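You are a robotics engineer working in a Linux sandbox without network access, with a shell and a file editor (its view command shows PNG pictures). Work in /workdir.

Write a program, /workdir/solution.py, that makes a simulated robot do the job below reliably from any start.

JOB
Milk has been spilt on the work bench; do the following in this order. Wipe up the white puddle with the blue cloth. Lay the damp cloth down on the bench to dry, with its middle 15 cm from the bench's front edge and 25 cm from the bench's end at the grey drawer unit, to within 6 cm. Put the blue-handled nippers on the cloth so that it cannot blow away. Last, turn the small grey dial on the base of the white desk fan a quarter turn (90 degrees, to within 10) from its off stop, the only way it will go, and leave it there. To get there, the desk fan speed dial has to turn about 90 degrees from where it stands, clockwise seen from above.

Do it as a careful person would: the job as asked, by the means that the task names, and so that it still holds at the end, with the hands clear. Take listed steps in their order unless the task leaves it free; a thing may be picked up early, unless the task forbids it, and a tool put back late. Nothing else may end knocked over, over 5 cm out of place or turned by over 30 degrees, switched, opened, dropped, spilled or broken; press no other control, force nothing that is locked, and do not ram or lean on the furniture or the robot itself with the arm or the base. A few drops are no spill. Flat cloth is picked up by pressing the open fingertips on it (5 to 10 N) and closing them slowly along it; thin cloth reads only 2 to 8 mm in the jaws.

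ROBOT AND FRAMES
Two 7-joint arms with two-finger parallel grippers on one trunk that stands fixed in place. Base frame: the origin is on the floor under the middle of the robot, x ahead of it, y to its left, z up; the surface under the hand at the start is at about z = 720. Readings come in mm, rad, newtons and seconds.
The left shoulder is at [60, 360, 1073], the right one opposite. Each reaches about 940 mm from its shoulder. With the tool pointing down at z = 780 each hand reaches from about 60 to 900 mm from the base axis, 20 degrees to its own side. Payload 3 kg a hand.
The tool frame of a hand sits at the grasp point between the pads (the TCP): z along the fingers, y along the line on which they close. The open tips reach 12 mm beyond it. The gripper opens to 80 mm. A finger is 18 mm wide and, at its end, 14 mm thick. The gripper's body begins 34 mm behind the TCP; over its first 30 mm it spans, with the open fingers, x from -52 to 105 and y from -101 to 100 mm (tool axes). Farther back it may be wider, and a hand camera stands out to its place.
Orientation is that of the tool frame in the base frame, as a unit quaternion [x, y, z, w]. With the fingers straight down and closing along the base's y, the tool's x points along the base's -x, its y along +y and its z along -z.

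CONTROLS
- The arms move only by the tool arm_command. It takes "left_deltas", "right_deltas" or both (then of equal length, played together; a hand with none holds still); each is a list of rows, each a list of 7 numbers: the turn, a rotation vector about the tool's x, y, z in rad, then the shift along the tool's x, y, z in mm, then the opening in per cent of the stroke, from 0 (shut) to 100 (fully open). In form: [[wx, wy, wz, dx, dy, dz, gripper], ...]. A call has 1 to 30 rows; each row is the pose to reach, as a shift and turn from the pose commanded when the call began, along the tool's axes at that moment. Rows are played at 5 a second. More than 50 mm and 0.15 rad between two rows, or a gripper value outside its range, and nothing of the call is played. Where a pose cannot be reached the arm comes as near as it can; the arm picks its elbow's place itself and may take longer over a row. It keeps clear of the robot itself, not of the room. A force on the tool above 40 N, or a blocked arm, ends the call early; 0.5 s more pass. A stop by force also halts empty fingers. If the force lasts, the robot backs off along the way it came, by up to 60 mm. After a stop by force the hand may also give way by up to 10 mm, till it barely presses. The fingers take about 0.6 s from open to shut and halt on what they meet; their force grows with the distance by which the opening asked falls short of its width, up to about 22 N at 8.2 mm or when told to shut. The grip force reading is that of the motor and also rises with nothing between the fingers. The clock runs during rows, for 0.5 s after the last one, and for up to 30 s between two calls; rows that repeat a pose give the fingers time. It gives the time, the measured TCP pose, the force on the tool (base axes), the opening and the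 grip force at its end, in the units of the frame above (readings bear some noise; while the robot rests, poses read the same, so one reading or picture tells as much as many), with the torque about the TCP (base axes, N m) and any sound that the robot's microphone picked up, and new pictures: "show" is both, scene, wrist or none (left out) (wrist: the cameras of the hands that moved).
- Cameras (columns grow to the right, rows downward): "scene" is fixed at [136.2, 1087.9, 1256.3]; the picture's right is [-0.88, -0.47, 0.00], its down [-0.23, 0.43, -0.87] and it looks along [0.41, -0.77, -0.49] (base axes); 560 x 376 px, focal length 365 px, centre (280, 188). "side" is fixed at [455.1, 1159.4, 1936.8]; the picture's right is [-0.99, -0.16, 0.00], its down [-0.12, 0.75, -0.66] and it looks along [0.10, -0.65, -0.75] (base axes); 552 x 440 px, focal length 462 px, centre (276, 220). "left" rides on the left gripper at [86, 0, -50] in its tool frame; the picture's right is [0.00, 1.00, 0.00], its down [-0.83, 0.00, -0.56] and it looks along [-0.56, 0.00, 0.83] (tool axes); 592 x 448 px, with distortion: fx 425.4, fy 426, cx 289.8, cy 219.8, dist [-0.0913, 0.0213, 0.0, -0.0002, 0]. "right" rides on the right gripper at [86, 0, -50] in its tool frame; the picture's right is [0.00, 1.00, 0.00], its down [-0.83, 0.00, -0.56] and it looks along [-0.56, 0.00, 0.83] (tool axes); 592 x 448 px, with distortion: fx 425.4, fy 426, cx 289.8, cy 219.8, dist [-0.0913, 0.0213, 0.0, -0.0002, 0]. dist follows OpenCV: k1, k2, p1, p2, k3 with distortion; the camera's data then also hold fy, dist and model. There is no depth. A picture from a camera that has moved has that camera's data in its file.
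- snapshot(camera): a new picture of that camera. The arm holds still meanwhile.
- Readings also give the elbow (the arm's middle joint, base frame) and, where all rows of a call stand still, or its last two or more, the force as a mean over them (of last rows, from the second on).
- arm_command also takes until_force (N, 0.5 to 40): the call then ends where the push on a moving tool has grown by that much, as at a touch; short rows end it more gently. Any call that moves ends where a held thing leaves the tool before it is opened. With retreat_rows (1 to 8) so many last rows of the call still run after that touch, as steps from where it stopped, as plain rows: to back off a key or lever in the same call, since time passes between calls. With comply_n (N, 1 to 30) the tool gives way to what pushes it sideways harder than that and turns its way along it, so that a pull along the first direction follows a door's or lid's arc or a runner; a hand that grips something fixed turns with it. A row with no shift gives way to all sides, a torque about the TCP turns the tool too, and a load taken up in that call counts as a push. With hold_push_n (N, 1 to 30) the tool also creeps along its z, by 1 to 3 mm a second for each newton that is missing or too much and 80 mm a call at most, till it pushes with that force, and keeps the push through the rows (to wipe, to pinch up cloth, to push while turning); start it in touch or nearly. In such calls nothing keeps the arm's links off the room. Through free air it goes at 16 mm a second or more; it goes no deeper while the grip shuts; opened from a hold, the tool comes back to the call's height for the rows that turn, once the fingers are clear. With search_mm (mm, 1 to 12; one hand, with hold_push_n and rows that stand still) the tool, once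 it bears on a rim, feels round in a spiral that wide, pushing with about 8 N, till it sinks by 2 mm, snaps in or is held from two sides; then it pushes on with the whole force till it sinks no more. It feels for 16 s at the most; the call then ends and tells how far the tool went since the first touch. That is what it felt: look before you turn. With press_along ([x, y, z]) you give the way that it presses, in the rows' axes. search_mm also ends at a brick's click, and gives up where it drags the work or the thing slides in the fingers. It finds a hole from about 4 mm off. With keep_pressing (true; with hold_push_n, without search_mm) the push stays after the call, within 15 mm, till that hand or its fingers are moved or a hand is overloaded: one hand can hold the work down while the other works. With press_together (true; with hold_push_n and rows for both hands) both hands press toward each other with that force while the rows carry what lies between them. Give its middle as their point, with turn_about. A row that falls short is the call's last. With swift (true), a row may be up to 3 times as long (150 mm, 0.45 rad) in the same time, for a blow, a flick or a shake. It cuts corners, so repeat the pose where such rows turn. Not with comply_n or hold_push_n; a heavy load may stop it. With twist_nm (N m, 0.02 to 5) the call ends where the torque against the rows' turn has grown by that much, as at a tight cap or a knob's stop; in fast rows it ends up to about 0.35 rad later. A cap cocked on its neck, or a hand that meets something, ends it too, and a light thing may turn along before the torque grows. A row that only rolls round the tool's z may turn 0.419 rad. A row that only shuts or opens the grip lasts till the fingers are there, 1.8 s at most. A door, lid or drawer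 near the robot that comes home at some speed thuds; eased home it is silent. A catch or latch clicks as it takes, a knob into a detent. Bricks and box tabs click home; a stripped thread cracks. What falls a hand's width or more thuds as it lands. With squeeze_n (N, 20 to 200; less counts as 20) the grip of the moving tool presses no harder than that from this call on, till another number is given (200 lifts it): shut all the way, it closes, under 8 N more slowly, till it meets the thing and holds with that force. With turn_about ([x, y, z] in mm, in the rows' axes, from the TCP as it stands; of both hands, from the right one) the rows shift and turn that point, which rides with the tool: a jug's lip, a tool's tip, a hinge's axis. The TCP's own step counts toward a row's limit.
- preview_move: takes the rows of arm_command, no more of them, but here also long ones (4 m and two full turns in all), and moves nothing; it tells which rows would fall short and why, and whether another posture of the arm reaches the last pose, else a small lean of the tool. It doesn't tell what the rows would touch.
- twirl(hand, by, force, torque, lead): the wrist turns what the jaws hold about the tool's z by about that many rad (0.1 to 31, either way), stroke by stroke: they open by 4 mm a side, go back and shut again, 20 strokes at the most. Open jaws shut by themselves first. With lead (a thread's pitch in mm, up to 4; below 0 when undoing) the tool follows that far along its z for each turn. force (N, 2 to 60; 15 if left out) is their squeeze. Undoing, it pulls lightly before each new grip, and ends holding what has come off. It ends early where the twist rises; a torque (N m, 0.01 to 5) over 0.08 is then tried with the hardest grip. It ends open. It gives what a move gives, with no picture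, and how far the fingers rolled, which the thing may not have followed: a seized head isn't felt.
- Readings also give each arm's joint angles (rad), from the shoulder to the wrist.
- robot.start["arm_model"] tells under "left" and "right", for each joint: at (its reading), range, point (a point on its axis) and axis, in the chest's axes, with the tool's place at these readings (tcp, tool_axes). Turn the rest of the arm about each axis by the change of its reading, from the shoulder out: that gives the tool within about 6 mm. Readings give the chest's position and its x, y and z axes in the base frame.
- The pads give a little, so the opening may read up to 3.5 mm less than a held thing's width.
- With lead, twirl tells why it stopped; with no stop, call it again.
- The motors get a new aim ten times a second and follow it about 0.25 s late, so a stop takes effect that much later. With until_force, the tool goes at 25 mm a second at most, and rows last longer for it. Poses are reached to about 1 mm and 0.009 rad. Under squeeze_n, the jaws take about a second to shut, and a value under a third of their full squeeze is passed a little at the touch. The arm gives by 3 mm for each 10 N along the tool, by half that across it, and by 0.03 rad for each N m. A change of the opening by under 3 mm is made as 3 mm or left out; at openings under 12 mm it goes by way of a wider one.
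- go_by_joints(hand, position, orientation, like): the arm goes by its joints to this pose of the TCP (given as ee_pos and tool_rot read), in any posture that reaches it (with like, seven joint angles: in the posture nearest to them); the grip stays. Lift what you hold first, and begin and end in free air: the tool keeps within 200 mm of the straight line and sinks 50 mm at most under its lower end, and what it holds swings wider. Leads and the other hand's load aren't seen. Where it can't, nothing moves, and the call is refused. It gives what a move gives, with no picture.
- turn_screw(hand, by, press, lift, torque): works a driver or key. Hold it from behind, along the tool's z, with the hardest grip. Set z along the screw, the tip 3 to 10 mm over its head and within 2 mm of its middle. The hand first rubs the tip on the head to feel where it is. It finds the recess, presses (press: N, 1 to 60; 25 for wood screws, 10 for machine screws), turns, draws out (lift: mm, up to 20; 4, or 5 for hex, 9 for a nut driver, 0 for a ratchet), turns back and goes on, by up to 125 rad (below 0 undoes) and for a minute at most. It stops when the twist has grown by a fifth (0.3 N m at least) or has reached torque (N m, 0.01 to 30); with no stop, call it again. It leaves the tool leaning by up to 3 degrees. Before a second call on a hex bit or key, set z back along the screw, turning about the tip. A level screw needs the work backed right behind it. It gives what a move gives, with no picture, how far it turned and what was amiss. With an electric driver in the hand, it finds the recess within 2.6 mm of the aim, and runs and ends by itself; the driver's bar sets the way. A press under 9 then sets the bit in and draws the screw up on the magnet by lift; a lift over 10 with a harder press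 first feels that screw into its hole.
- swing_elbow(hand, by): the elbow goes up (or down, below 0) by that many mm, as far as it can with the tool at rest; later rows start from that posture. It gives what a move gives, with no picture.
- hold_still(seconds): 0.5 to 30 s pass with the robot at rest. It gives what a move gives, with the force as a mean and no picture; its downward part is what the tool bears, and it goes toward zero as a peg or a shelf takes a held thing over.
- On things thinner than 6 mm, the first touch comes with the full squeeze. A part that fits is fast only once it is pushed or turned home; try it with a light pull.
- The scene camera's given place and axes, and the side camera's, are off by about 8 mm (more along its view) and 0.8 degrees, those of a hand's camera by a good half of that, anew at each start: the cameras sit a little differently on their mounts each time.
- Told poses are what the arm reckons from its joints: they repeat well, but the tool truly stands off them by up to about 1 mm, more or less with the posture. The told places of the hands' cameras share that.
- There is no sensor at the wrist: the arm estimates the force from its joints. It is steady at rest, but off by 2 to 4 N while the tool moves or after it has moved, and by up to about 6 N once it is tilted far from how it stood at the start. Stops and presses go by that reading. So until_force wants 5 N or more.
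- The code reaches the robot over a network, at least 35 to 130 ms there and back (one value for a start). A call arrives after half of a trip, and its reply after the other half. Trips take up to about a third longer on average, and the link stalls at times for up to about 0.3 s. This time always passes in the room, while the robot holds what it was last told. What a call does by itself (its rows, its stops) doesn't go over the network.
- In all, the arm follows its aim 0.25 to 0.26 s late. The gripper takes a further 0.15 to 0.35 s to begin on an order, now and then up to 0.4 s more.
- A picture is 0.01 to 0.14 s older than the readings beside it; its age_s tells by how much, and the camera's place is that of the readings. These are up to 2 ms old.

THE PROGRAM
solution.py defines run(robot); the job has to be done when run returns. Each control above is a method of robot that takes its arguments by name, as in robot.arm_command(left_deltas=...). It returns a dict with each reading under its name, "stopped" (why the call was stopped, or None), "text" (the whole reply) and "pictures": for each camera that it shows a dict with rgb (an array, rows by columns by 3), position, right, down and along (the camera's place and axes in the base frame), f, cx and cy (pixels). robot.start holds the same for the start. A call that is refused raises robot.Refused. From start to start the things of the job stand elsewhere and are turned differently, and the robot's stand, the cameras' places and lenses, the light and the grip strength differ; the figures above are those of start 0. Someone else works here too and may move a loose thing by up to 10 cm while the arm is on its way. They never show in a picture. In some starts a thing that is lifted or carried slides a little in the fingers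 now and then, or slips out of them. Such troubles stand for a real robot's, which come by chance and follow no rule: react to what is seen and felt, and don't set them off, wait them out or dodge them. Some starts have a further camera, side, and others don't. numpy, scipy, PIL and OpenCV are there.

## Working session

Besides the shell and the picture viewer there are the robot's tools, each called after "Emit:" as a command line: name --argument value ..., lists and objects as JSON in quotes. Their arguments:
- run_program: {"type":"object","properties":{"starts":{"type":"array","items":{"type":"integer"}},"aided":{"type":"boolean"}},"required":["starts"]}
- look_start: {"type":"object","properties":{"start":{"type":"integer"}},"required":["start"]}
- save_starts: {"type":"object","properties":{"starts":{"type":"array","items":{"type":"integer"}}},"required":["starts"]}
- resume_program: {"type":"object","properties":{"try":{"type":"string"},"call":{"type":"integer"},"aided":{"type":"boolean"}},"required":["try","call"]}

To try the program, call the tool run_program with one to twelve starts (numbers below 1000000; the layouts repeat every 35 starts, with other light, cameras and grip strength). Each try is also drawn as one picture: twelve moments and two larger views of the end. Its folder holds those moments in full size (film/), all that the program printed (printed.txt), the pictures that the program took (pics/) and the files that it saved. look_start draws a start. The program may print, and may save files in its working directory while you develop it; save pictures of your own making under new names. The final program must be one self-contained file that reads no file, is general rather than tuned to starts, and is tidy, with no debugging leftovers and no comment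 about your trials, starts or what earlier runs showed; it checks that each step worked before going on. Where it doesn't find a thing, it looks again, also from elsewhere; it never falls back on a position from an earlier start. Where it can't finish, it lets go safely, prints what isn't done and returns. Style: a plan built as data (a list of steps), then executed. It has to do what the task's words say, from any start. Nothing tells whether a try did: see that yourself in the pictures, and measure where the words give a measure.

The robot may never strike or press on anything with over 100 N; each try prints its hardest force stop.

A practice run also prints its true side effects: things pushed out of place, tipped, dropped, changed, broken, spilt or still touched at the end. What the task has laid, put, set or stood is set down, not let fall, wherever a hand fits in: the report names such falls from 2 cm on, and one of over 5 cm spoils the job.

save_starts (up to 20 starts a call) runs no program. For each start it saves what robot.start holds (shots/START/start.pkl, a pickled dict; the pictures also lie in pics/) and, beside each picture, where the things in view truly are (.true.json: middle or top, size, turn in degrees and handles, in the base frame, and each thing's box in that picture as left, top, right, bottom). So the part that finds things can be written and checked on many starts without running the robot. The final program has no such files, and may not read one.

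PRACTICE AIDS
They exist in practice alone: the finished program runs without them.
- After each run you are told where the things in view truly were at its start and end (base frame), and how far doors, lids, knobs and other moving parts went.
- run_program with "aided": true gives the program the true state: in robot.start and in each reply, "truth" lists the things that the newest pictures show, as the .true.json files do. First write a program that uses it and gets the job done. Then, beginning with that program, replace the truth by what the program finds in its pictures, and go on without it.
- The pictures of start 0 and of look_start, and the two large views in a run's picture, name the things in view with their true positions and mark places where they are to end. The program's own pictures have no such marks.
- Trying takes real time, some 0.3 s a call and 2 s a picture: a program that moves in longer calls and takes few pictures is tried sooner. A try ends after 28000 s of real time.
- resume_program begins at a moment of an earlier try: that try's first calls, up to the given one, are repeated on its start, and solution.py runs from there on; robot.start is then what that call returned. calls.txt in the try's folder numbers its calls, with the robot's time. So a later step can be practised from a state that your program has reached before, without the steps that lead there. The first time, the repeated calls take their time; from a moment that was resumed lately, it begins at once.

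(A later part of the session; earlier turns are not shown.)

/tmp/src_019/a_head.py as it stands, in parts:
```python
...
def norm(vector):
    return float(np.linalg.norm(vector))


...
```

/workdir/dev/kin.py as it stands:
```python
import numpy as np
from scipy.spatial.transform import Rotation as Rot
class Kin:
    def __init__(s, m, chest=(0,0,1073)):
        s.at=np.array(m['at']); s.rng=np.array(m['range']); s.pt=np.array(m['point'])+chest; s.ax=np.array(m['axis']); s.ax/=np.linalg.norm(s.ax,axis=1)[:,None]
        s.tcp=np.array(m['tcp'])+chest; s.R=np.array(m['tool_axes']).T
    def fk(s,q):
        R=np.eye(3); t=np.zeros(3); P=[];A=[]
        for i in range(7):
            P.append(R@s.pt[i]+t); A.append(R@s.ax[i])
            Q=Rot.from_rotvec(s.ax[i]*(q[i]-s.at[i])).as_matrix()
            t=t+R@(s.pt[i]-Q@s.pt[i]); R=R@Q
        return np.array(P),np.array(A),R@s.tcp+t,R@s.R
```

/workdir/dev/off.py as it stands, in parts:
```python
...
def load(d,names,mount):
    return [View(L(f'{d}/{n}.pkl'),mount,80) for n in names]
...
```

Emit:
run_program --starts '[275,248,266,251,252,267,269,274,256,255,245,253]'

```text
start 275: the program ran to its end; ended at 306 s after 190 calls; force stops 0; side effects: none; picture: runs/031_start275/film.png
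truly, at the start (base frame, mm): microfibre cloth middle [552.0, 198.0, 723.0], its own corners [[453.0, 302.0, 725.0], [448.0, 105.0, 723.0], [646.0, 98.0, 723.0], [652.0, 295.0, 724.0]], 100% lying open; bare front of the bench top [375.0, 80.0, 720.0], turned -90.0 degrees; blue end nippers middle [519.0, -127.0, 726.0], turned -175.0 degrees; desk fan speed dial middle [835.0, -350.0, 767.0], turned to 0.0 degrees (shut 0.0, open 120.0); single runner middle [650.0, 20.0, 742.0], turned -90.0 degrees; single notch middle [605.0, 20.0, 726.0], turned -90.0 degrees; single runner middle [650.0, -25.0, 742.0], turned -70.0 degrees; desk fan vanes middle [863.0, -350.0, 985.0], turned to 0.0 degrees (shut 0.0, open 180.0); single notch middle [605.0, -25.0, 726.0], turned -75.0 degrees; spare end of the long tie wire middle [547.0, -146.0, 720.0], turned to 0.0 degrees (shut -130.0, open 130.0); parts scale tare button middle [834.0, 115.0, 739.0], slid to -0.0 (shut 0.0, open 2.0); shaft with a handle middle [688.0, 300.0, 728.0], turned -177.0 degrees; spare end of the long tie wire middle [567.0, -146.0, 720.0], turned to -0.0 degrees (shut -130.0, open 130.0); single runner middle [650.0, -70.0, 742.0], turned -50.0 degrees; white tub middle [750.0, -60.0, 753.0], turned -90.0 degrees; umbrella shaft middle [722.0, 300.0, 724.0], turned 0.0 degrees
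truly, at the end (base frame, mm): microfibre cloth middle [398.0, -252.0, 723.0], its own corners [[297.0, -151.0, 725.0], [297.0, -348.0, 723.0], [492.0, -351.0, 723.0], [495.0, -153.0, 724.0]], 100% lying open; bare front of the bench top [375.0, 80.0, 720.0], turned -90.0 degrees; blue end nippers middle [400.0, -259.0, 730.0], turned -172.0 degrees; desk fan speed dial middle [835.0, -350.0, 767.0], turned to 89.9 degrees (shut 0.0, open 120.0); handle of the blue end nippers middle [395.0, -240.0, 730.0], turned to 15.0 degrees (shut 0.0, open 15.0)
truly, parts that move: desk fan speed dial turns from 0 (shut) to 120 (open) degrees: 0 at the start, 0 to 89.9 on the way, 89.9 at the end; desk fan vanes turns from 0 (shut) to 180 (open) degrees: 0 at the start, 0 to 37960.5 on the way, 37960.5 at the end; spare end of the long tie wire turns from -130 (shut) to 130 (open) degrees: 0 at the start, 0 to 0 on the way, 0 at the end; parts scale tare button slides from 0 (shut) to 2 (open) mm: -0 at the start, -0 to -0 on the way, -0 at the end; spare end of the long tie wire turns from -130 (shut) to 130 (open) degrees: -0 at the start, -0 to -0 on the way, -0 at the end; handle of the blue end nippers turns from 0 (shut) to 15 (open) degrees: 15 at the start, 15 to 15 on the way, 15 at the end; spare end of the long tie wire turns from -130 (shut) to 130 (open) degrees: 0 at the start, 0 to 0 on the way, 0 at the end; spare end of the long tie wire turns from -130 (shut) to 130 (open) degrees: -0 at the start, -0 to -0 on the way, -0 at the end
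The dial stands at 0 degrees.
The dial stands at 91 degrees.
All done.

start 248: the program ran to its end; ended at 303 s after 189 calls; force stops 0; side effects: none; picture: runs/031_start248/film.png
truly, at the start (base frame, mm): microfibre cloth middle [552.0, 248.0, 723.0], its own corners [[453.0, 352.0, 725.0], [448.0, 155.0, 723.0], [646.0, 148.0, 723.0], [652.0, 345.0, 724.0]], 100% lying open; bare front of the bench top [375.0, 130.0, 720.0], turned -90.0 degrees; blue end nippers middle [413.0, -256.0, 725.0], turned -165.0 degrees; desk fan speed dial middle [835.0, -300.0, 767.0], turned to 0.0 degrees (shut 0.0, open 120.0); handle of the blue end nippers middle [406.0, -238.0, 725.0], turned to 15.0 degrees (shut 0.0, open 15.0); shaft with a handle middle [688.0, 350.0, 728.0], turned -177.0 degrees; umbrella shaft middle [722.0, 350.0, 724.0], turned 0.0 degrees; single runner middle [650.0, 70.0, 742.0], turned -90.0 degrees; umbrella shaft middle [756.0, 350.0, 724.0], turned 0.0 degrees; single notch middle [605.0, 70.0, 726.0], turned -90.0 degrees; parts scale tare button middle [834.0, 165.0, 739.0], slid to -0.0 (shut 0.0, open 2.0); single runner middle [650.0, 25.0, 742.0], turned -70.0 degrees; desk fan vanes middle [863.0, -300.0, 985.0], turned to 0.0 degrees (shut 0.0, open 180.0); single notch middle [605.0, 25.0, 726.0], turned -75.0 degrees; spare end of the long tie wire middle [527.0, -96.0, 720.0], turned to 0.0 degrees (shut -130.0, open 130.0); spare end of the long tie wire middle [547.0, -96.0, 720.0], turned to 0.0 degrees (shut -130.0, open 130.0)
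truly, at the end (base frame, mm): microfibre cloth middle [395.0, -207.0, 723.0], its own corners [[292.0, -107.0, 725.0], [295.0, -304.0, 723.0], [489.0, -306.0, 723.0], [491.0, -108.0, 724.0]], 100% lying open; bare front of the bench top [375.0, 130.0, 720.0], turned -90.0 degrees; blue end nippers middle [396.0, -214.0, 730.0], turned -164.0 degrees; desk fan speed dial middle [835.0, -300.0, 767.0], turned to 91.2 degrees (shut 0.0, open 120.0)
truly, parts that move: desk fan speed dial turns from 0 (shut) to 120 (open) degrees: 0 at the start, 0 to 91.2 on the way, 91.2 at the end; handle of the blue end nippers turns from 0 (shut) to 15 (open) degrees: 15 at the start, 15 to 15 on the way, 15 at the end; parts scale tare button slides from 0 (shut) to 2 (open) mm: -0 at the start, -0 to -0 on the way, -0 at the end; desk fan vanes turns from 0 (shut) to 180 (open) degrees: 0 at the start, 0 to 36141 on the way, 36141 at the end; spare end of the long tie wire turns from -130 (shut) to 130 (open) degrees: 0 at the start, 0 to 0 on the way, 0 at the end; spare end of the long tie wire turns from -130 (shut) to 130 (open) degrees: 0 at the start, 0 to 0 on the way, 0 at the end; spare end of the long tie wire turns from -130 (shut) to 130 (open) degrees: 0 at the start, 0 to 0 on the way, 0 at the end; spare end of the long tie wire turns from -130 (shut) to 130 (open) degrees: 0 at the start, 0 to 0 on the way, 0 at the end
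The dial stands at 0 degrees.
The dial stands at 92 degrees.
All done.

start 266: the program ran to its end; ended at 308 s after 191 calls; force stops 0; side effects: none; picture: runs/031_start266/film.png
truly, at the start (base frame, mm): microfibre cloth middle [503.0, 248.0, 723.0], its own corners [[403.0, 351.0, 725.0], [398.0, 154.0, 723.0], [596.0, 148.0, 723.0], [602.0, 345.0, 724.0]], 100% lying open; bare front of the bench top [325.0, 130.0, 720.0], turned -90.0 degrees; blue end nippers middle [387.0, -119.0, 725.0], turned -5.0 degrees; desk fan speed dial middle [785.0, -300.0, 767.0], turned to 0.0 degrees (shut 0.0, open 120.0); desk fan vanes middle [813.0, -300.0, 985.0], turned to 0.0 degrees (shut 0.0, open 180.0); handle of the blue end nippers middle [387.0, -139.0, 725.0], turned to 15.0 degrees (shut 0.0, open 15.0); single runner middle [600.0, 70.0, 742.0], turned -90.0 degrees; parts scale tare button middle [784.0, 165.0, 739.0], slid to -0.0 (shut 0.0, open 2.0); spare end of the long tie wire middle [497.0, -79.0, 720.0], turned to 0.0 degrees (shut -130.0, open 130.0); single runner middle [600.0, 25.0, 742.0], turned -70.0 degrees; single notch middle [555.0, 70.0, 726.0], turned -90.0 degrees; spare end of the long tie wire middle [497.0, -61.0, 720.0], turned -89.0 degrees; white tub middle [700.0, -10.0, 753.0], turned -90.0 degrees; shaft with a handle middle [638.0, 350.0, 728.0], turned -177.0 degrees; green tub middle [670.0, -140.0, 753.0], turned -90.0 degrees; umbrella shaft middle [673.0, 350.0, 724.0], turned 0.0 degrees
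truly, at the end (base frame, mm): microfibre cloth middle [349.0, -199.0, 723.0], its own corners [[247.0, -98.0, 725.0], [247.0, -295.0, 723.0], [444.0, -297.0, 723.0], [445.0, -99.0, 724.0]], 100% lying open; bare front of the bench top [325.0, 130.0, 720.0], turned -90.0 degrees; blue end nippers middle [351.0, -189.0, 730.0], turned -5.0 degrees; desk fan speed dial middle [785.0, -300.0, 767.0], turned to 89.9 degrees (shut 0.0, open 120.0); hand brush middle [560.0, -870.0, 929.0], turned -90.0 degrees
truly, parts that move: desk fan speed dial turns from 0 (shut) to 120 (open) degrees: 0 at the start, 0 to 90.1 on the way, 89.9 at the end; desk fan vanes turns from 0 (shut) to 180 (open) degrees: 0 at the start, 0 to 35634.9 on the way, 35634.9 at the end; handle of the blue end nippers turns from 0 (shut) to 15 (open) degrees: 15 at the start, 15 to 15 on the way, 15 at the end; parts scale tare button slides from 0 (shut) to 2 (open) mm: -0 at the start, -0 to -0 on the way, -0 at the end; spare end of the long tie wire turns from -130 (shut) to 130 (open) degrees: 0 at the start, 0 to 0 on the way, 0 at the end; spare end of the long tie wire turns from -130 (shut) to 130 (open) degrees: 0 at the start, 0 to 0 on the way, 0 at the end; spare end of the long tie wire turns from -130 (shut) to 130 (open) degrees: 0 at the start, 0 to 0 on the way, 0 at the end; spare end of the long tie wire turns from -130 (shut) to 130 (open) degrees: 0 at the start, 0 to 0 on the way, 0 at the end
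The dial stands at 0 degrees.
The dial stands at 92 degrees.
All done.

start 251: the program ran to its end; ended at 309 s after 190 calls; force stops 0; side effects: none; picture: runs/031_start251/film.png
truly, at the start (base frame, mm): microfibre cloth middle [502.0, 248.0, 723.0], its own corners [[403.0, 352.0, 725.0], [398.0, 155.0, 723.0], [596.0, 148.0, 723.0], [602.0, 345.0, 724.0]], 100% lying open; bare front of the bench top [325.0, 130.0, 720.0], turned -90.0 degrees; blue end nippers middle [356.0, -253.0, 725.0], turned 135.0 degrees; desk fan speed dial middle [785.0, -300.0, 767.0], turned to 0.0 degrees (shut 0.0, open 120.0); desk fan vanes middle [813.0, -300.0, 985.0], turned to 0.0 degrees (shut 0.0, open 180.0); handle of the blue end nippers middle [368.0, -238.0, 725.0], turned to 15.0 degrees (shut 0.0, open 15.0); green tub middle [670.0, -140.0, 753.0], turned -90.0 degrees; desk fan middle [855.0, -300.0, 919.0], turned -90.0 degrees; single runner middle [600.0, 70.0, 742.0], turned -90.0 degrees; spare end of the long tie wire middle [517.0, -96.0, 720.0], turned to 0.0 degrees (shut -130.0, open 130.0); spare end of the long tie wire middle [497.0, -96.0, 720.0], turned to 0.0 degrees (shut -130.0, open 130.0); spare end of the long tie wire middle [477.0, -96.0, 720.0], turned to 0.0 degrees (shut -130.0, open 130.0); single notch middle [555.0, 70.0, 726.0], turned -90.0 degrees; spare end of the long tie wire middle [497.0, -79.0, 720.0], turned to 0.0 degrees (shut -130.0, open 130.0); parts scale tare button middle [784.0, 165.0, 739.0], slid to -0.0 (shut 0.0, open 2.0); single runner middle [600.0, 25.0, 742.0], turned -70.0 degrees
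truly, at the end (base frame, mm): microfibre cloth middle [353.0, -202.0, 723.0], its own corners [[250.0, -102.0, 725.0], [253.0, -299.0, 723.0], [449.0, -299.0, 723.0], [448.0, -101.0, 724.0]], 100% lying open; bare front of the bench top [325.0, 130.0, 720.0], turned -90.0 degrees; blue end nippers middle [348.0, -205.0, 730.0], turned 138.0 degrees; desk fan speed dial middle [785.0, -300.0, 767.0], turned to 89.5 degrees (shut 0.0, open 120.0); hand brush middle [560.0, -870.0, 929.0], turned -90.0 degrees
truly, parts that move: desk fan speed dial turns from 0 (shut) to 120 (open) degrees: 0 at the start, 0 to 89.5 on the way, 89.5 at the end; desk fan vanes turns from 0 (shut) to 180 (open) degrees: 0 at the start, 0 to 33259.4 on the way, 33259.4 at the end; handle of the blue end nippers turns from 0 (shut) to 15 (open) degrees: 15 at the start, 15 to 15 on the way, 15 at the end; spare end of the long tie wire turns from -130 (shut) to 130 (open) degrees: 0 at the start, 0 to 0 on the way, 0 at the end; spare end of the long tie wire turns from -130 (shut) to 130 (open) degrees: 0 at the start, 0 to 0 on the way, 0 at the end; spare end of the long tie wire turns from -130 (shut) to 130 (open) degrees: 0 at the start, 0 to 0 on the way, 0 at the end; spare end of the long tie wire turns from -130 (shut) to 130 (open) degrees: 0 at the start, 0 to 0 on the way, 0 at the end; parts scale tare button slides from 0 (shut) to 2 (open) mm: -0 at the start, -0 to -0 on the way, -0 at the end
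The dial stands at 0 degrees.
The dial stands at 91 degrees.
All done.

start 252: the program ran to its end; ended at 319 s after 189 calls; force stops 0; side effects: none; picture: runs/031_start252/film.png
truly, at the start (base frame, mm): microfibre cloth middle [553.0, 298.0, 723.0], its own corners [[453.0, 401.0, 725.0], [448.0, 204.0, 723.0], [646.0, 198.0, 723.0], [652.0, 395.0, 724.0]], 100% lying open; bare front of the bench top [375.0, 180.0, 720.0], turned -90.0 degrees; blue end nippers middle [538.0, -4.0, 726.0], turned -99.0 degrees; desk fan speed dial middle [835.0, -250.0, 767.0], turned to 0.0 degrees (shut 0.0, open 120.0); spare end of the long tie wire middle [545.0, 121.0, 720.0], turned to -0.0 degrees (shut -130.0, open 130.0); single notch middle [605.0, 120.0, 726.0], turned -90.0 degrees; spare end of the long tie wire middle [525.0, 121.0, 721.0], turned to -0.0 degrees (shut -130.0, open 130.0); single runner middle [650.0, 120.0, 742.0], turned -90.0 degrees; spare end of the long tie wire middle [545.0, 104.0, 720.0], turned to -0.0 degrees (shut -130.0, open 130.0); spare end of the long tie wire middle [525.0, 104.0, 721.0], turned to -0.0 degrees (shut -130.0, open 130.0); spare end of the long tie wire middle [566.0, 86.0, 720.0], turned 91.0 degrees; single notch middle [605.0, 75.0, 726.0], turned -75.0 degrees; single runner middle [650.0, 75.0, 742.0], turned -70.0 degrees; desk fan vanes middle [863.0, -250.0, 985.0], turned to 0.0 degrees (shut 0.0, open 180.0); spare end of the long tie wire middle [527.0, -46.0, 721.0], turned to 0.0 degrees (shut -130.0, open 130.0); spare end of the long tie wire middle [547.0, -46.0, 720.0], turned to -0.0 degrees (shut -130.0, open 130.0)
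truly, at the end (base frame, mm): microfibre cloth middle [397.0, -157.0, 723.0], its own corners [[295.0, -56.0, 725.0], [296.0, -254.0, 723.0], [491.0, -256.0, 723.0], [494.0, -59.0, 724.0]], 100% lying open; bare front of the bench top [375.0, 180.0, 720.0], turned -90.0 degrees; blue end nippers middle [404.0, -156.0, 730.0], turned -102.0 degrees; desk fan speed dial middle [834.0, -251.0, 767.0], turned to 92.7 degrees (shut 0.0, open 120.0); hand brush middle [610.0, -820.0, 929.0], turned -90.0 degrees
truly, parts that move: desk fan speed dial turns from 0 (shut) to 120 (open) degrees: 0 at the start, 0 to 92.7 on the way, 92.7 at the end; spare end of the long tie wire turns from -130 (shut) to 130 (open) degrees: -0 at the start, -0 to -0 on the way, -0 at the end; spare end of the long tie wire turns from -130 (shut) to 130 (open) degrees: -0 at the start, -0 to -0 on the way, -0 at the end; spare end of the long tie wire turns from -130 (shut) to 130 (open) degrees: -0 at the start, -0 to -0 on the way, -0 at the end; spare end of the long tie wire turns from -130 (shut) to 130 (open) degrees: -0 at the start, -0 to -0 on the way, -0 at the end; desk fan vanes turns from 0 (shut) to 180 (open) degrees: 0 at the start, 0 to 35886.8 on the way, 35886.8 at the end; spare end of the long tie wire turns from -130 (shut) to 130 (open) degrees: 0 at the start, 0 to 0 on the way, 0 at the end; spare end of the long tie wire turns from -130 (shut) to 130 (open) degrees: -0 at the start, -0 to -0 on the way, -0 at the end
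The dial stands at 0 degrees.
The dial stands at 95 degrees.
All done.

start 267: the program ran to its end; ended at 312 s after 189 calls; force stops 0; side effects: none; picture: runs/031_start267/film.png
truly, at the start (base frame, mm): microfibre cloth middle [553.0, 298.0, 723.0], its own corners [[453.0, 401.0, 725.0], [448.0, 204.0, 723.0], [646.0, 198.0, 723.0], [652.0, 395.0, 724.0]], 100% lying open; bare front of the bench top [375.0, 180.0, 720.0], turned -90.0 degrees; blue end nippers middle [529.0, -18.0, 726.0], turned -99.0 degrees; desk fan speed dial middle [835.0, -250.0, 767.0], turned to 0.0 degrees (shut 0.0, open 120.0); spare end of the long tie wire middle [565.0, 121.0, 720.0], turned to 0.0 degrees (shut -130.0, open 130.0); single notch middle [605.0, 120.0, 726.0], turned -90.0 degrees; spare end of the long tie wire middle [525.0, 104.0, 721.0], turned to 0.0 degrees (shut -130.0, open 130.0); spare end of the long tie wire middle [545.0, 104.0, 720.0], turned to 0.0 degrees (shut -130.0, open 130.0); spare end of the long tie wire middle [565.0, 104.0, 720.0], turned to -0.0 degrees (shut -130.0, open 130.0); single runner middle [650.0, 120.0, 742.0], turned -90.0 degrees; spare end of the long tie wire middle [526.0, 86.0, 721.0], turned 91.0 degrees; spare end of the long tie wire middle [546.0, 86.0, 720.0], turned 91.0 degrees; single notch middle [605.0, 75.0, 726.0], turned -75.0 degrees; desk fan vanes middle [863.0, -250.0, 985.0], turned to 0.0 degrees (shut 0.0, open 180.0); single runner middle [650.0, 75.0, 742.0], turned -70.0 degrees; single notch middle [605.0, 30.0, 726.0], turned -60.0 degrees
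truly, at the end (base frame, mm): microfibre cloth middle [394.0, -155.0, 723.0], its own corners [[291.0, -56.0, 725.0], [295.0, -253.0, 723.0], [490.0, -251.0, 723.0], [489.0, -54.0, 724.0]], 100% lying open; bare front of the bench top [375.0, 180.0, 720.0], turned -90.0 degrees; blue end nippers middle [400.0, -157.0, 730.0], turned -101.0 degrees; desk fan speed dial middle [834.0, -251.0, 767.0], turned to 91.9 degrees (shut 0.0, open 120.0); hand brush middle [610.0, -820.0, 929.0], turned -90.0 degrees
truly, parts that move: desk fan speed dial turns from 0 (shut) to 120 (open) degrees: 0 at the start, 0 to 91.9 on the way, 91.9 at the end; spare end of the long tie wire turns from -130 (shut) to 130 (open) degrees: 0 at the start, 0 to 0 on the way, 0 at the end; spare end of the long tie wire turns from -130 (shut) to 130 (open) degrees: 0 at the start, 0 to 0 on the way, 0 at the end; spare end of the long tie wire turns from -130 (shut) to 130 (open) degrees: 0 at the start, 0 to 0 on the way, -0 at the end; spare end of the long tie wire turns from -130 (shut) to 130 (open) degrees: -0 at the start, -0 to -0 on the way, -0 at the end; desk fan vanes turns from 0 (shut) to 180 (open) degrees: 0 at the start, 0 to 35482.8 on the way, 35482.8 at the end; spare end of the long tie wire turns from -130 (shut) to 130 (open) degrees: 0 at the start, 0 to 0 on the way, 0 at the end; spare end of the long tie wire turns from -130 (shut) to 130 (open) degrees: -0 at the start, -0 to -0 on the way, 0 at the end
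The dial stands at 0 degrees.
The dial stands at 94 degrees.
All done.

start 269: the program ran to its end; ended at 313 s after 189 calls; force stops 0; side effects: none; picture: runs/031_start269/film.png
truly, at the start (base frame, mm): microfibre cloth middle [552.0, 248.0, 723.0], its own corners [[453.0, 352.0, 725.0], [448.0, 155.0, 723.0], [646.0, 148.0, 723.0], [652.0, 345.0, 724.0]], 100% lying open; bare front of the bench top [375.0, 130.0, 720.0], turned -90.0 degrees; blue end nippers middle [504.0, -102.0, 725.0], turned -76.0 degrees; desk fan speed dial middle [835.0, -300.0, 767.0], turned to 0.0 degrees (shut 0.0, open 120.0); desk fan vanes middle [863.0, -300.0, 985.0], turned to 0.0 degrees (shut 0.0, open 180.0); green tub middle [720.0, -140.0, 753.0], turned -90.0 degrees; desk fan middle [905.0, -300.0, 919.0], turned -90.0 degrees; handle of the blue end nippers middle [485.0, -108.0, 725.0], turned to 15.0 degrees (shut 0.0, open 15.0); single runner middle [650.0, -20.0, 742.0], turned -50.0 degrees; single notch middle [605.0, -20.0, 726.0], turned -60.0 degrees; shaft with a handle middle [688.0, 350.0, 728.0], turned -177.0 degrees; single runner middle [650.0, 70.0, 742.0], turned -90.0 degrees; single notch middle [605.0, 70.0, 726.0], turned -90.0 degrees; white tub middle [750.0, -10.0, 753.0], turned -90.0 degrees; spare end of the long tie wire middle [545.0, 54.0, 720.0], turned to -0.0 degrees (shut -130.0, open 130.0); spare end of the long tie wire middle [525.0, 54.0, 720.0], turned to -0.0 degrees (shut -130.0, open 130.0)
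truly, at the end (base frame, mm): microfibre cloth middle [398.0, -199.0, 723.0], its own corners [[295.0, -99.0, 725.0], [298.0, -296.0, 723.0], [494.0, -296.0, 723.0], [493.0, -98.0, 724.0]], 100% lying open; bare front of the bench top [375.0, 130.0, 720.0], turned -90.0 degrees; blue end nippers middle [405.0, -199.0, 730.0], turned -80.0 degrees; desk fan speed dial middle [834.0, -301.0, 767.0], turned to 91.9 degrees (shut 0.0, open 120.0)
truly, parts that move: desk fan speed dial turns from 0 (shut) to 120 (open) degrees: 0 at the start, 0 to 91.9 on the way, 91.9 at the end; desk fan vanes turns from 0 (shut) to 180 (open) degrees: 0 at the start, 0 to 36849.1 on the way, 36849.1 at the end; handle of the blue end nippers turns from 0 (shut) to 15 (open) degrees: 15 at the start, 15 to 15 on the way, 15 at the end; spare end of the long tie wire turns from -130 (shut) to 130 (open) degrees: -0 at the start, -0 to -0 on the way, -0 at the end; spare end of the long tie wire turns from -130 (shut) to 130 (open) degrees: -0 at the start, -0 to -0 on the way, -0 at the end; spare end of the long tie wire turns from -130 (shut) to 130 (open) degrees: 0 at the start, 0 to 0 on the way, 0 at the end; spare end of the long tie wire turns from -130 (shut) to 130 (open) degrees: 0 at the start, 0 to 0 on the way, 0 at the end; spare end of the long tie wire turns from -130 (shut) to 130 (open) degrees: 0 at the start, 0 to 0 on the way, 0 at the end
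The dial stands at 0 degrees.
The dial stands at 93 degrees.
All done.

start 274: the program ran to its end; ended at 309 s after 189 calls; force stops 0; side effects: none; picture: runs/031_start274/film.png
truly, at the start (base frame, mm): microfibre cloth middle [503.0, 298.0, 723.0], its own corners [[403.0, 401.0, 725.0], [398.0, 204.0, 723.0], [596.0, 198.0, 723.0], [602.0, 395.0, 724.0]], 100% lying open; bare front of the bench top [325.0, 180.0, 720.0], turned -90.0 degrees; blue end nippers middle [455.0, -37.0, 725.0], turned -152.0 degrees; desk fan speed dial middle [785.0, -250.0, 767.0], turned to 0.0 degrees (shut 0.0, open 120.0); desk fan vanes middle [813.0, -250.0, 985.0], turned to 0.0 degrees (shut 0.0, open 180.0); single runner middle [600.0, 120.0, 742.0], turned -90.0 degrees; single notch middle [555.0, 120.0, 726.0], turned -90.0 degrees; single runner middle [600.0, 75.0, 742.0], turned -70.0 degrees; single notch middle [555.0, 75.0, 726.0], turned -75.0 degrees; single runner middle [600.0, 30.0, 742.0], turned -50.0 degrees; white tub middle [700.0, 40.0, 753.0], turned -90.0 degrees; single notch middle [555.0, 30.0, 726.0], turned -60.0 degrees; parts scale tare button middle [784.0, 215.0, 739.0], slid to -0.0 (shut 0.0, open 2.0); green tub middle [670.0, -90.0, 753.0], turned -90.0 degrees; desk fan middle [855.0, -250.0, 919.0], turned -90.0 degrees; spare end of the long tie wire middle [517.0, -11.0, 720.0], turned -89.0 degrees
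truly, at the end (base frame, mm): microfibre cloth middle [350.0, -149.0, 723.0], its own corners [[249.0, -48.0, 725.0], [249.0, -245.0, 723.0], [445.0, -247.0, 723.0], [447.0, -50.0, 724.0]], 100% lying open; bare front of the bench top [325.0, 180.0, 720.0], turned -90.0 degrees; blue end nippers middle [355.0, -156.0, 730.0], turned -149.0 degrees; desk fan speed dial middle [784.0, -251.0, 767.0], turned to 91.5 degrees (shut 0.0, open 120.0); hand brush middle [560.0, -820.0, 929.0], turned -90.0 degrees
truly, parts that move: desk fan speed dial turns from 0 (shut) to 120 (open) degrees: 0 at the start, 0 to 91.5 on the way, 91.5 at the end; desk fan vanes turns from 0 (shut) to 180 (open) degrees: 0 at the start, 0 to 37049.9 on the way, 37049.9 at the end; parts scale tare button slides from 0 (shut) to 2 (open) mm: -0 at the start, -0 to -0 on the way, -0 at the end; spare end of the long tie wire turns from -130 (shut) to 130 (open) degrees: 0 at the start, 0 to 0 on the way, 0 at the end; spare end of the long tie wire turns from -130 (shut) to 130 (open) degrees: -0 at the start, -0 to -0 on the way, -0 at the end; spare end of the long tie wire turns from -130 (shut) to 130 (open) degrees: 0 at the start, 0 to 0 on the way, 0 at the end; handle of the blue end nippers turns from 0 (shut) to 15 (open) degrees: 15 at the start, 15 to 15 on the way, 15 at the end; spare end of the long tie wire turns from -130 (shut) to 130 (open) degrees: 0 at the start, 0 to 0 on the way, 0 at the end
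The dial stands at 0 degrees.
The dial stands at 92 degrees.
All done.

start 256: the program ran to its end; ended at 305 s after 188 calls; force stops 0; side effects: none; picture: runs/031_start256/film.png
truly, at the start (base frame, mm): microfibre cloth middle [552.0, 198.0, 723.0], its own corners [[453.0, 302.0, 725.0], [448.0, 105.0, 723.0], [646.0, 98.0, 723.0], [652.0, 295.0, 724.0]], 100% lying open; bare front of the bench top [375.0, 80.0, 720.0], turned -90.0 degrees; blue end nippers middle [435.0, -195.0, 725.0], turned -177.0 degrees; desk fan speed dial middle [835.0, -350.0, 767.0], turned to 0.0 degrees (shut 0.0, open 120.0); spare end of the long tie wire middle [525.0, 4.0, 720.0], turned to -0.0 degrees (shut -130.0, open 130.0); single notch middle [605.0, 20.0, 726.0], turned -90.0 degrees; desk fan vanes middle [863.0, -350.0, 985.0], turned to 0.0 degrees (shut 0.0, open 180.0); single runner middle [650.0, 20.0, 742.0], turned -90.0 degrees; spare end of the long tie wire middle [546.0, -14.0, 720.0], turned 91.0 degrees; spare end of the long tie wire middle [566.0, -14.0, 720.0], turned 91.0 degrees; single notch middle [605.0, -25.0, 726.0], turned -75.0 degrees; single runner middle [650.0, -25.0, 742.0], turned -70.0 degrees; handle of the blue end nippers middle [433.0, -175.0, 725.0], turned to 15.0 degrees (shut 0.0, open 15.0); single notch middle [605.0, -70.0, 726.0], turned -60.0 degrees; spare end of the long tie wire middle [527.0, -146.0, 720.0], turned to 0.0 degrees (shut -130.0, open 130.0); spare end of the long tie wire middle [547.0, -146.0, 720.0], turned to 0.0 degrees (shut -130.0, open 130.0)
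truly, at the end (base frame, mm): microfibre cloth middle [396.0, -249.0, 723.0], its own corners [[295.0, -147.0, 725.0], [294.0, -344.0, 723.0], [490.0, -347.0, 723.0], [494.0, -150.0, 724.0]], 100% lying open; bare front of the bench top [375.0, 80.0, 720.0], turned -90.0 degrees; blue end nippers middle [397.0, -258.0, 730.0], turned -174.0 degrees; desk fan speed dial middle [834.0, -351.0, 767.0], turned to 91.6 degrees (shut 0.0, open 120.0); handle of the blue end nippers middle [394.0, -239.0, 730.0], turned to 15.0 degrees (shut 0.0, open 15.0)
truly, parts that move: desk fan speed dial turns from 0 (shut) to 120 (open) degrees: 0 at the start, 0 to 91.6 on the way, 91.6 at the end; spare end of the long tie wire turns from -130 (shut) to 130 (open) degrees: -0 at the start, -0 to -0 on the way, -0 at the end; desk fan vanes turns from 0 (shut) to 180 (open) degrees: 0 at the start, 0 to 37960.7 on the way, 37960.7 at the end; handle of the blue end nippers turns from 0 (shut) to 15 (open) degrees: 15 at the start, 15 to 15 on the way, 15 at the end; spare end of the long tie wire turns from -130 (shut) to 130 (open) degrees: 0 at the start, 0 to 0 on the way, 0 at the end; spare end of the long tie wire turns from -130 (shut) to 130 (open) degrees: 0 at the start, 0 to 0 on the way, 0 at the end; spare end of the long tie wire turns from -130 (shut) to 130 (open) degrees: 0 at the start, 0 to 0 on the way, 0 at the end; spare end of the long tie wire turns from -130 (shut) to 130 (open) degrees: 0 at the start, 0 to 0 on the way, 0 at the end
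The dial stands at 0 degrees.
The dial stands at 92 degrees.
All done.

start 255: the program ran to its end; ended at 294 s after 177 calls; force stops 0; side effects: none; picture: runs/031_start255/film.png
truly, at the start (base frame, mm): microfibre cloth middle [503.0, 398.0, 723.0], its own corners [[403.0, 501.0, 725.0], [398.0, 304.0, 723.0], [596.0, 298.0, 723.0], [602.0, 495.0, 724.0]], 100% lying open; bare front of the bench top [325.0, 280.0, 720.0], turned -90.0 degrees; blue end nippers middle [638.0, -149.0, 725.0], turned 93.0 degrees; desk fan speed dial middle [785.0, -150.0, 767.0], turned to 0.0 degrees (shut 0.0, open 120.0); desk fan vanes middle [813.0, -150.0, 985.0], turned to 0.0 degrees (shut 0.0, open 180.0); single runner middle [600.0, 220.0, 742.0], turned -90.0 degrees; single notch middle [555.0, 220.0, 726.0], turned -90.0 degrees; single runner middle [600.0, 175.0, 742.0], turned -70.0 degrees; parts scale tare button middle [784.0, 315.0, 739.0], slid to -0.0 (shut 0.0, open 2.0); single notch middle [555.0, 175.0, 726.0], turned -75.0 degrees; white tub middle [700.0, 140.0, 753.0], turned -90.0 degrees; single runner middle [600.0, 130.0, 742.0], turned -50.0 degrees; handle of the blue end nippers middle [657.0, -146.0, 725.0], turned to 15.0 degrees (shut 0.0, open 15.0); shaft with a handle middle [638.0, 500.0, 728.0], turned -177.0 degrees; desk fan middle [855.0, -150.0, 919.0], turned -90.0 degrees; umbrella shaft middle [673.0, 500.0, 724.0], turned 0.0 degrees
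truly, at the end (base frame, mm): microfibre cloth middle [352.0, -46.0, 723.0], its own corners [[249.0, 54.0, 725.0], [251.0, -143.0, 723.0], [447.0, -143.0, 723.0], [447.0, 55.0, 724.0]], 100% lying open; bare front of the bench top [325.0, 280.0, 720.0], turned -90.0 degrees; blue end nippers middle [337.0, -46.0, 730.0], turned 94.0 degrees; desk fan speed dial middle [785.0, -150.0, 767.0], turned to 91.6 degrees (shut 0.0, open 120.0); hand brush middle [560.0, -720.0, 929.0], turned -90.0 degrees; shaft with a handle middle [638.0, 500.0, 728.0], turned -177.0 degrees
truly, parts that move: desk fan speed dial turns from 0 (shut) to 120 (open) degrees: 0 at the start, 0 to 91.6 on the way, 91.6 at the end; desk fan vanes turns from 0 (shut) to 180 (open) degrees: 0 at the start, 0 to 35079.2 on the way, 35079.2 at the end; parts scale tare button slides from 0 (shut) to 2 (open) mm: -0 at the start, -0 to -0 on the way, -0 at the end; handle of the blue end nippers turns from 0 (shut) to 15 (open) degrees: 15 at the start, 15 to 15 on the way, 15 at the end; spare end of the long tie wire turns from -130 (shut) to 130 (open) degrees: 0 at the start, 0 to 0 on the way, 0 at the end; spare end of the long tie wire turns from -130 (shut) to 130 (open) degrees: 0 at the start, 0 to 0 on the way, 0 at the end; spare end of the long tie wire turns from -130 (shut) to 130 (open) degrees: 0 at the start, 0 to 0 on the way, 0 at the end; spare end of the long tie wire turns from -130 (shut) to 130 (open) degrees: 0 at the start, 0 to 0 on the way, 0 at the end
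The dial stands at 0 degrees.
The dial stands at 94 degrees.
All done.

start 245: the program ran to its end; ended at 306 s after 189 calls; force stops 0; side effects: none; picture: runs/031_start245/film.png
truly, at the start (base frame, mm): microfibre cloth middle [553.0, 248.0, 723.0], its own corners [[453.0, 351.0, 725.0], [448.0, 154.0, 723.0], [646.0, 148.0, 723.0], [652.0, 345.0, 724.0]], 100% lying open; bare front of the bench top [375.0, 130.0, 720.0], turned -90.0 degrees; blue end nippers middle [492.0, -310.0, 725.0], turned 165.0 degrees; desk fan speed dial middle [835.0, -300.0, 767.0], turned to 0.0 degrees (shut 0.0, open 120.0); desk fan vanes middle [863.0, -300.0, 985.0], turned to 0.0 degrees (shut 0.0, open 180.0); single runner middle [650.0, 70.0, 742.0], turned -90.0 degrees; single notch middle [605.0, 70.0, 726.0], turned -90.0 degrees; single runner middle [650.0, 25.0, 742.0], turned -70.0 degrees; handle of the blue end nippers middle [495.0, -291.0, 725.0], turned to 15.0 degrees (shut 0.0, open 15.0); single notch middle [605.0, 25.0, 726.0], turned -75.0 degrees; white tub middle [750.0, -10.0, 753.0], turned -90.0 degrees; single runner middle [650.0, -20.0, 742.0], turned -50.0 degrees; parts scale tare button middle [834.0, 165.0, 739.0], slid to -0.0 (shut 0.0, open 2.0); single notch middle [605.0, -20.0, 726.0], turned -60.0 degrees; shaft with a handle middle [688.0, 350.0, 728.0], turned -177.0 degrees; desk fan middle [905.0, -300.0, 919.0], turned -90.0 degrees
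truly, at the end (base frame, mm): microfibre cloth middle [390.0, -196.0, 723.0], its own corners [[287.0, -96.0, 725.0], [289.0, -294.0, 723.0], [486.0, -293.0, 723.0], [485.0, -96.0, 724.0]], 100% lying open; bare front of the bench top [375.0, 130.0, 720.0], turned -90.0 degrees; blue end nippers middle [390.0, -203.0, 730.0], turned 169.0 degrees; desk fan speed dial middle [835.0, -300.0, 767.0], turned to 90.5 degrees (shut 0.0, open 120.0)
truly, parts that move: desk fan speed dial turns from 0 (shut) to 120 (open) degrees: 0 at the start, 0 to 90.5 on the way, 90.5 at the end; desk fan vanes turns from 0 (shut) to 180 (open) degrees: 0 at the start, 0 to 35482.8 on the way, 35482.8 at the end; handle of the blue end nippers turns from 0 (shut) to 15 (open) degrees: 15 at the start, 15 to 15 on the way, 15 at the end; parts scale tare button slides from 0 (shut) to 2 (open) mm: -0 at the start, -0 to -0 on the way, -0 at the end; spare end of the long tie wire turns from -130 (shut) to 130 (open) degrees: 0 at the start, 0 to 0 on the way, 0 at the end; spare end of the long tie wire turns from -130 (shut) to 130 (open) degrees: 0 at the start, 0 to 0 on the way, 0 at the end; spare end of the long tie wire turns from -130 (shut) to 130 (open) degrees: 0 at the start, 0 to 0 on the way, 0 at the end; spare end of the long tie wire turns from -130 (shut) to 130 (open) degrees: 0 at the start, 0 to 0 on the way, 0 at the end
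The dial stands at 0 degrees.
The dial stands at 92 degrees.
All done.

start 253: the program ran to its end; ended at 319 s after 196 calls; force stops 0; side effects: none; picture: runs/031_start253/film.png
truly, at the start (base frame, mm): microfibre cloth middle [503.0, 198.0, 723.0], its own corners [[403.0, 301.0, 725.0], [398.0, 104.0, 723.0], [596.0, 98.0, 723.0], [602.0, 295.0, 724.0]], 100% lying open; bare front of the bench top [325.0, 80.0, 720.0], turned -90.0 degrees; blue end nippers middle [346.0, -178.0, 725.0], turned 15.0 degrees; desk fan speed dial middle [785.0, -350.0, 767.0], turned to 0.0 degrees (shut 0.0, open 120.0); desk fan vanes middle [813.0, -350.0, 985.0], turned to 0.0 degrees (shut 0.0, open 180.0); spare end of the long tie wire middle [475.0, 21.0, 720.0], turned to 0.0 degrees (shut -130.0, open 130.0); spare end of the long tie wire middle [496.0, -14.0, 720.0], turned 91.0 degrees; single notch middle [555.0, 20.0, 726.0], turned -90.0 degrees; single notch middle [555.0, -25.0, 726.0], turned -75.0 degrees; single runner middle [600.0, 20.0, 742.0], turned -90.0 degrees; single notch middle [555.0, -70.0, 726.0], turned -60.0 degrees; single runner middle [600.0, -25.0, 742.0], turned -70.0 degrees; spare end of the long tie wire middle [477.0, -129.0, 720.0], turned to 0.0 degrees (shut -130.0, open 130.0); spare end of the long tie wire middle [497.0, -129.0, 720.0], turned to 0.0 degrees (shut -130.0, open 130.0); single runner middle [600.0, -70.0, 742.0], turned -50.0 degrees; spare end of the long tie wire middle [477.0, -146.0, 720.0], turned to 0.0 degrees (shut -130.0, open 130.0)
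truly, at the end (base frame, mm): microfibre cloth middle [349.0, -250.0, 723.0], its own corners [[247.0, -150.0, 725.0], [248.0, -347.0, 723.0], [444.0, -348.0, 723.0], [445.0, -151.0, 724.0]], 100% lying open; bare front of the bench top [325.0, 80.0, 720.0], turned -90.0 degrees; blue end nippers middle [346.0, -243.0, 730.0], turned 15.0 degrees; desk fan speed dial middle [784.0, -350.0, 767.0], turned to 89.4 degrees (shut 0.0, open 120.0); handle of the blue end nippers middle [353.0, -261.0, 730.0], turned to 15.0 degrees (shut 0.0, open 15.0); umbrella handle middle [637.0, 590.0, 732.0], turned -177.0 degrees
truly, parts that move: desk fan speed dial turns from 0 (shut) to 120 (open) degrees: 0 at the start, 0 to 89.4 on the way, 89.4 at the end; desk fan vanes turns from 0 (shut) to 180 (open) degrees: 0 at the start, 0 to 37506.2 on the way, 37506.2 at the end; spare end of the long tie wire turns from -130 (shut) to 130 (open) degrees: 0 at the start, 0 to 0 on the way, 0 at the end; spare end of the long tie wire turns from -130 (shut) to 130 (open) degrees: 0 at the start, 0 to 0 on the way, 0 at the end; spare end of the long tie wire turns from -130 (shut) to 130 (open) degrees: 0 at the start, 0 to 0 on the way, 0 at the end; spare end of the long tie wire turns from -130 (shut) to 130 (open) degrees: 0 at the start, 0 to 0 on the way, 0 at the end; spare end of the long tie wire turns from -130 (shut) to 130 (open) degrees: 0 at the start, 0 to 0 on the way, 0 at the end; handle of the blue end nippers turns from 0 (shut) to 15 (open) degrees: 15 at the start, 15 to 15 on the way, 15 at the end
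The dial stands at 0 degrees.
The dial stands at 90 degrees.
All done.
```

```bash
cd /workdir; cat > /tmp/sd.py <<'E'
import pickle,numpy as np,sys,glob
for f in sorted(glob.glob(f'/workdir/runs/{sys.argv[1]}_*/log.pkl')):
    l=pickle.load(open(f,'rb'))['log']; s=f.split('/')[3]+':'; mx=0; odd=[]
    for e in l:
        r=e['rep']
        if e['call']!='arm_command': continue
        h='left' if 'left_deltas' in e['kw'] else 'right'
        if 'sink' in e['who']:
            k='set' if 'set_down' in e['who'] else 'grab' if 'move_nippers' in e['who'] else 'c'
            s+=' %s%.0f%s'%(k,r[h+'_ee_pos'][2]-720,'*' if r['stopped'] else '')
        elif r['stopped']: odd.append((e['n'],r['stopped'][:60]))
        if 'turn_dial' in e['who']: mx=max(mx,np.linalg.norm(r['right_force']))
    print(s,'| dial F %.0f'%mx,odd)
E
python3 /tmp/sd.py 031; for d in runs/031_*; do python3 dev/wrist.py $(basename $d); done
```

```text
031_start245: grab15 set15* c17* c16* c17* c17* grab14 set18* | dial F 8 []
031_start248: grab15 set15* c18* c17* c17* c16* grab15 set18* | dial F 5 []
031_start251: grab14 set14* c17* c16* c16* c17* grab15 set18* | dial F 5 []
031_start252: grab14 set13* c17* c16* c16* c16* grab14 set18* | dial F 12 []
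031_start253: grab15 set15* c18* c18* c16* c16* grab14 set18* | dial F 3 []
031_start255: c17* c16* c16* c16* grab14 set18* | dial F 8 []
031_start256: grab15 set15* c18* c18* c16* c16* grab14 set18* | dial F 10 []
031_start266: grab15 set15* c17* c16* c16* c17* grab15 set18* | dial F 8 []
031_start267: grab14 set14 c18* c16* c17* c17* grab14 set18* | dial F 9 []
031_start269: grab15 set15* c18* c16* c16* c16* grab14 set18* | dial F 9 []
031_start274: grab14 set14 c18* c17* c17* c17* grab15 set18* | dial F 9 []
031_start275: grab14 set14* c17* c16* c17* c17* grab14 set18* | dial F 7 []
031_start245 least gap 50 tub call 164 least j6 -0.39
031_start248 least gap 49 tub call 165 least j6 -0.38
031_start251 least gap 25 post call 163 least j6 -0.48
031_start252 least gap 37 post call 168 least j6 -0.41
031_start253 least gap 23 post call 174 least j6 -0.48
031_start255 least gap 30 post call 153 least j6 -0.44
031_start256 least gap 42 post call 167 least j6 -0.36
031_start266 least gap 25 post call 158 least j6 -0.49
031_start267 least gap 49 tub call 170 least j6 -0.36
031_start269 least gap 49 tub call 159 least j6 -0.37
031_start274 least gap 29 post call 168 least j6 -0.47
031_start275 least gap 39 tub call 165 least j6 -0.39
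```

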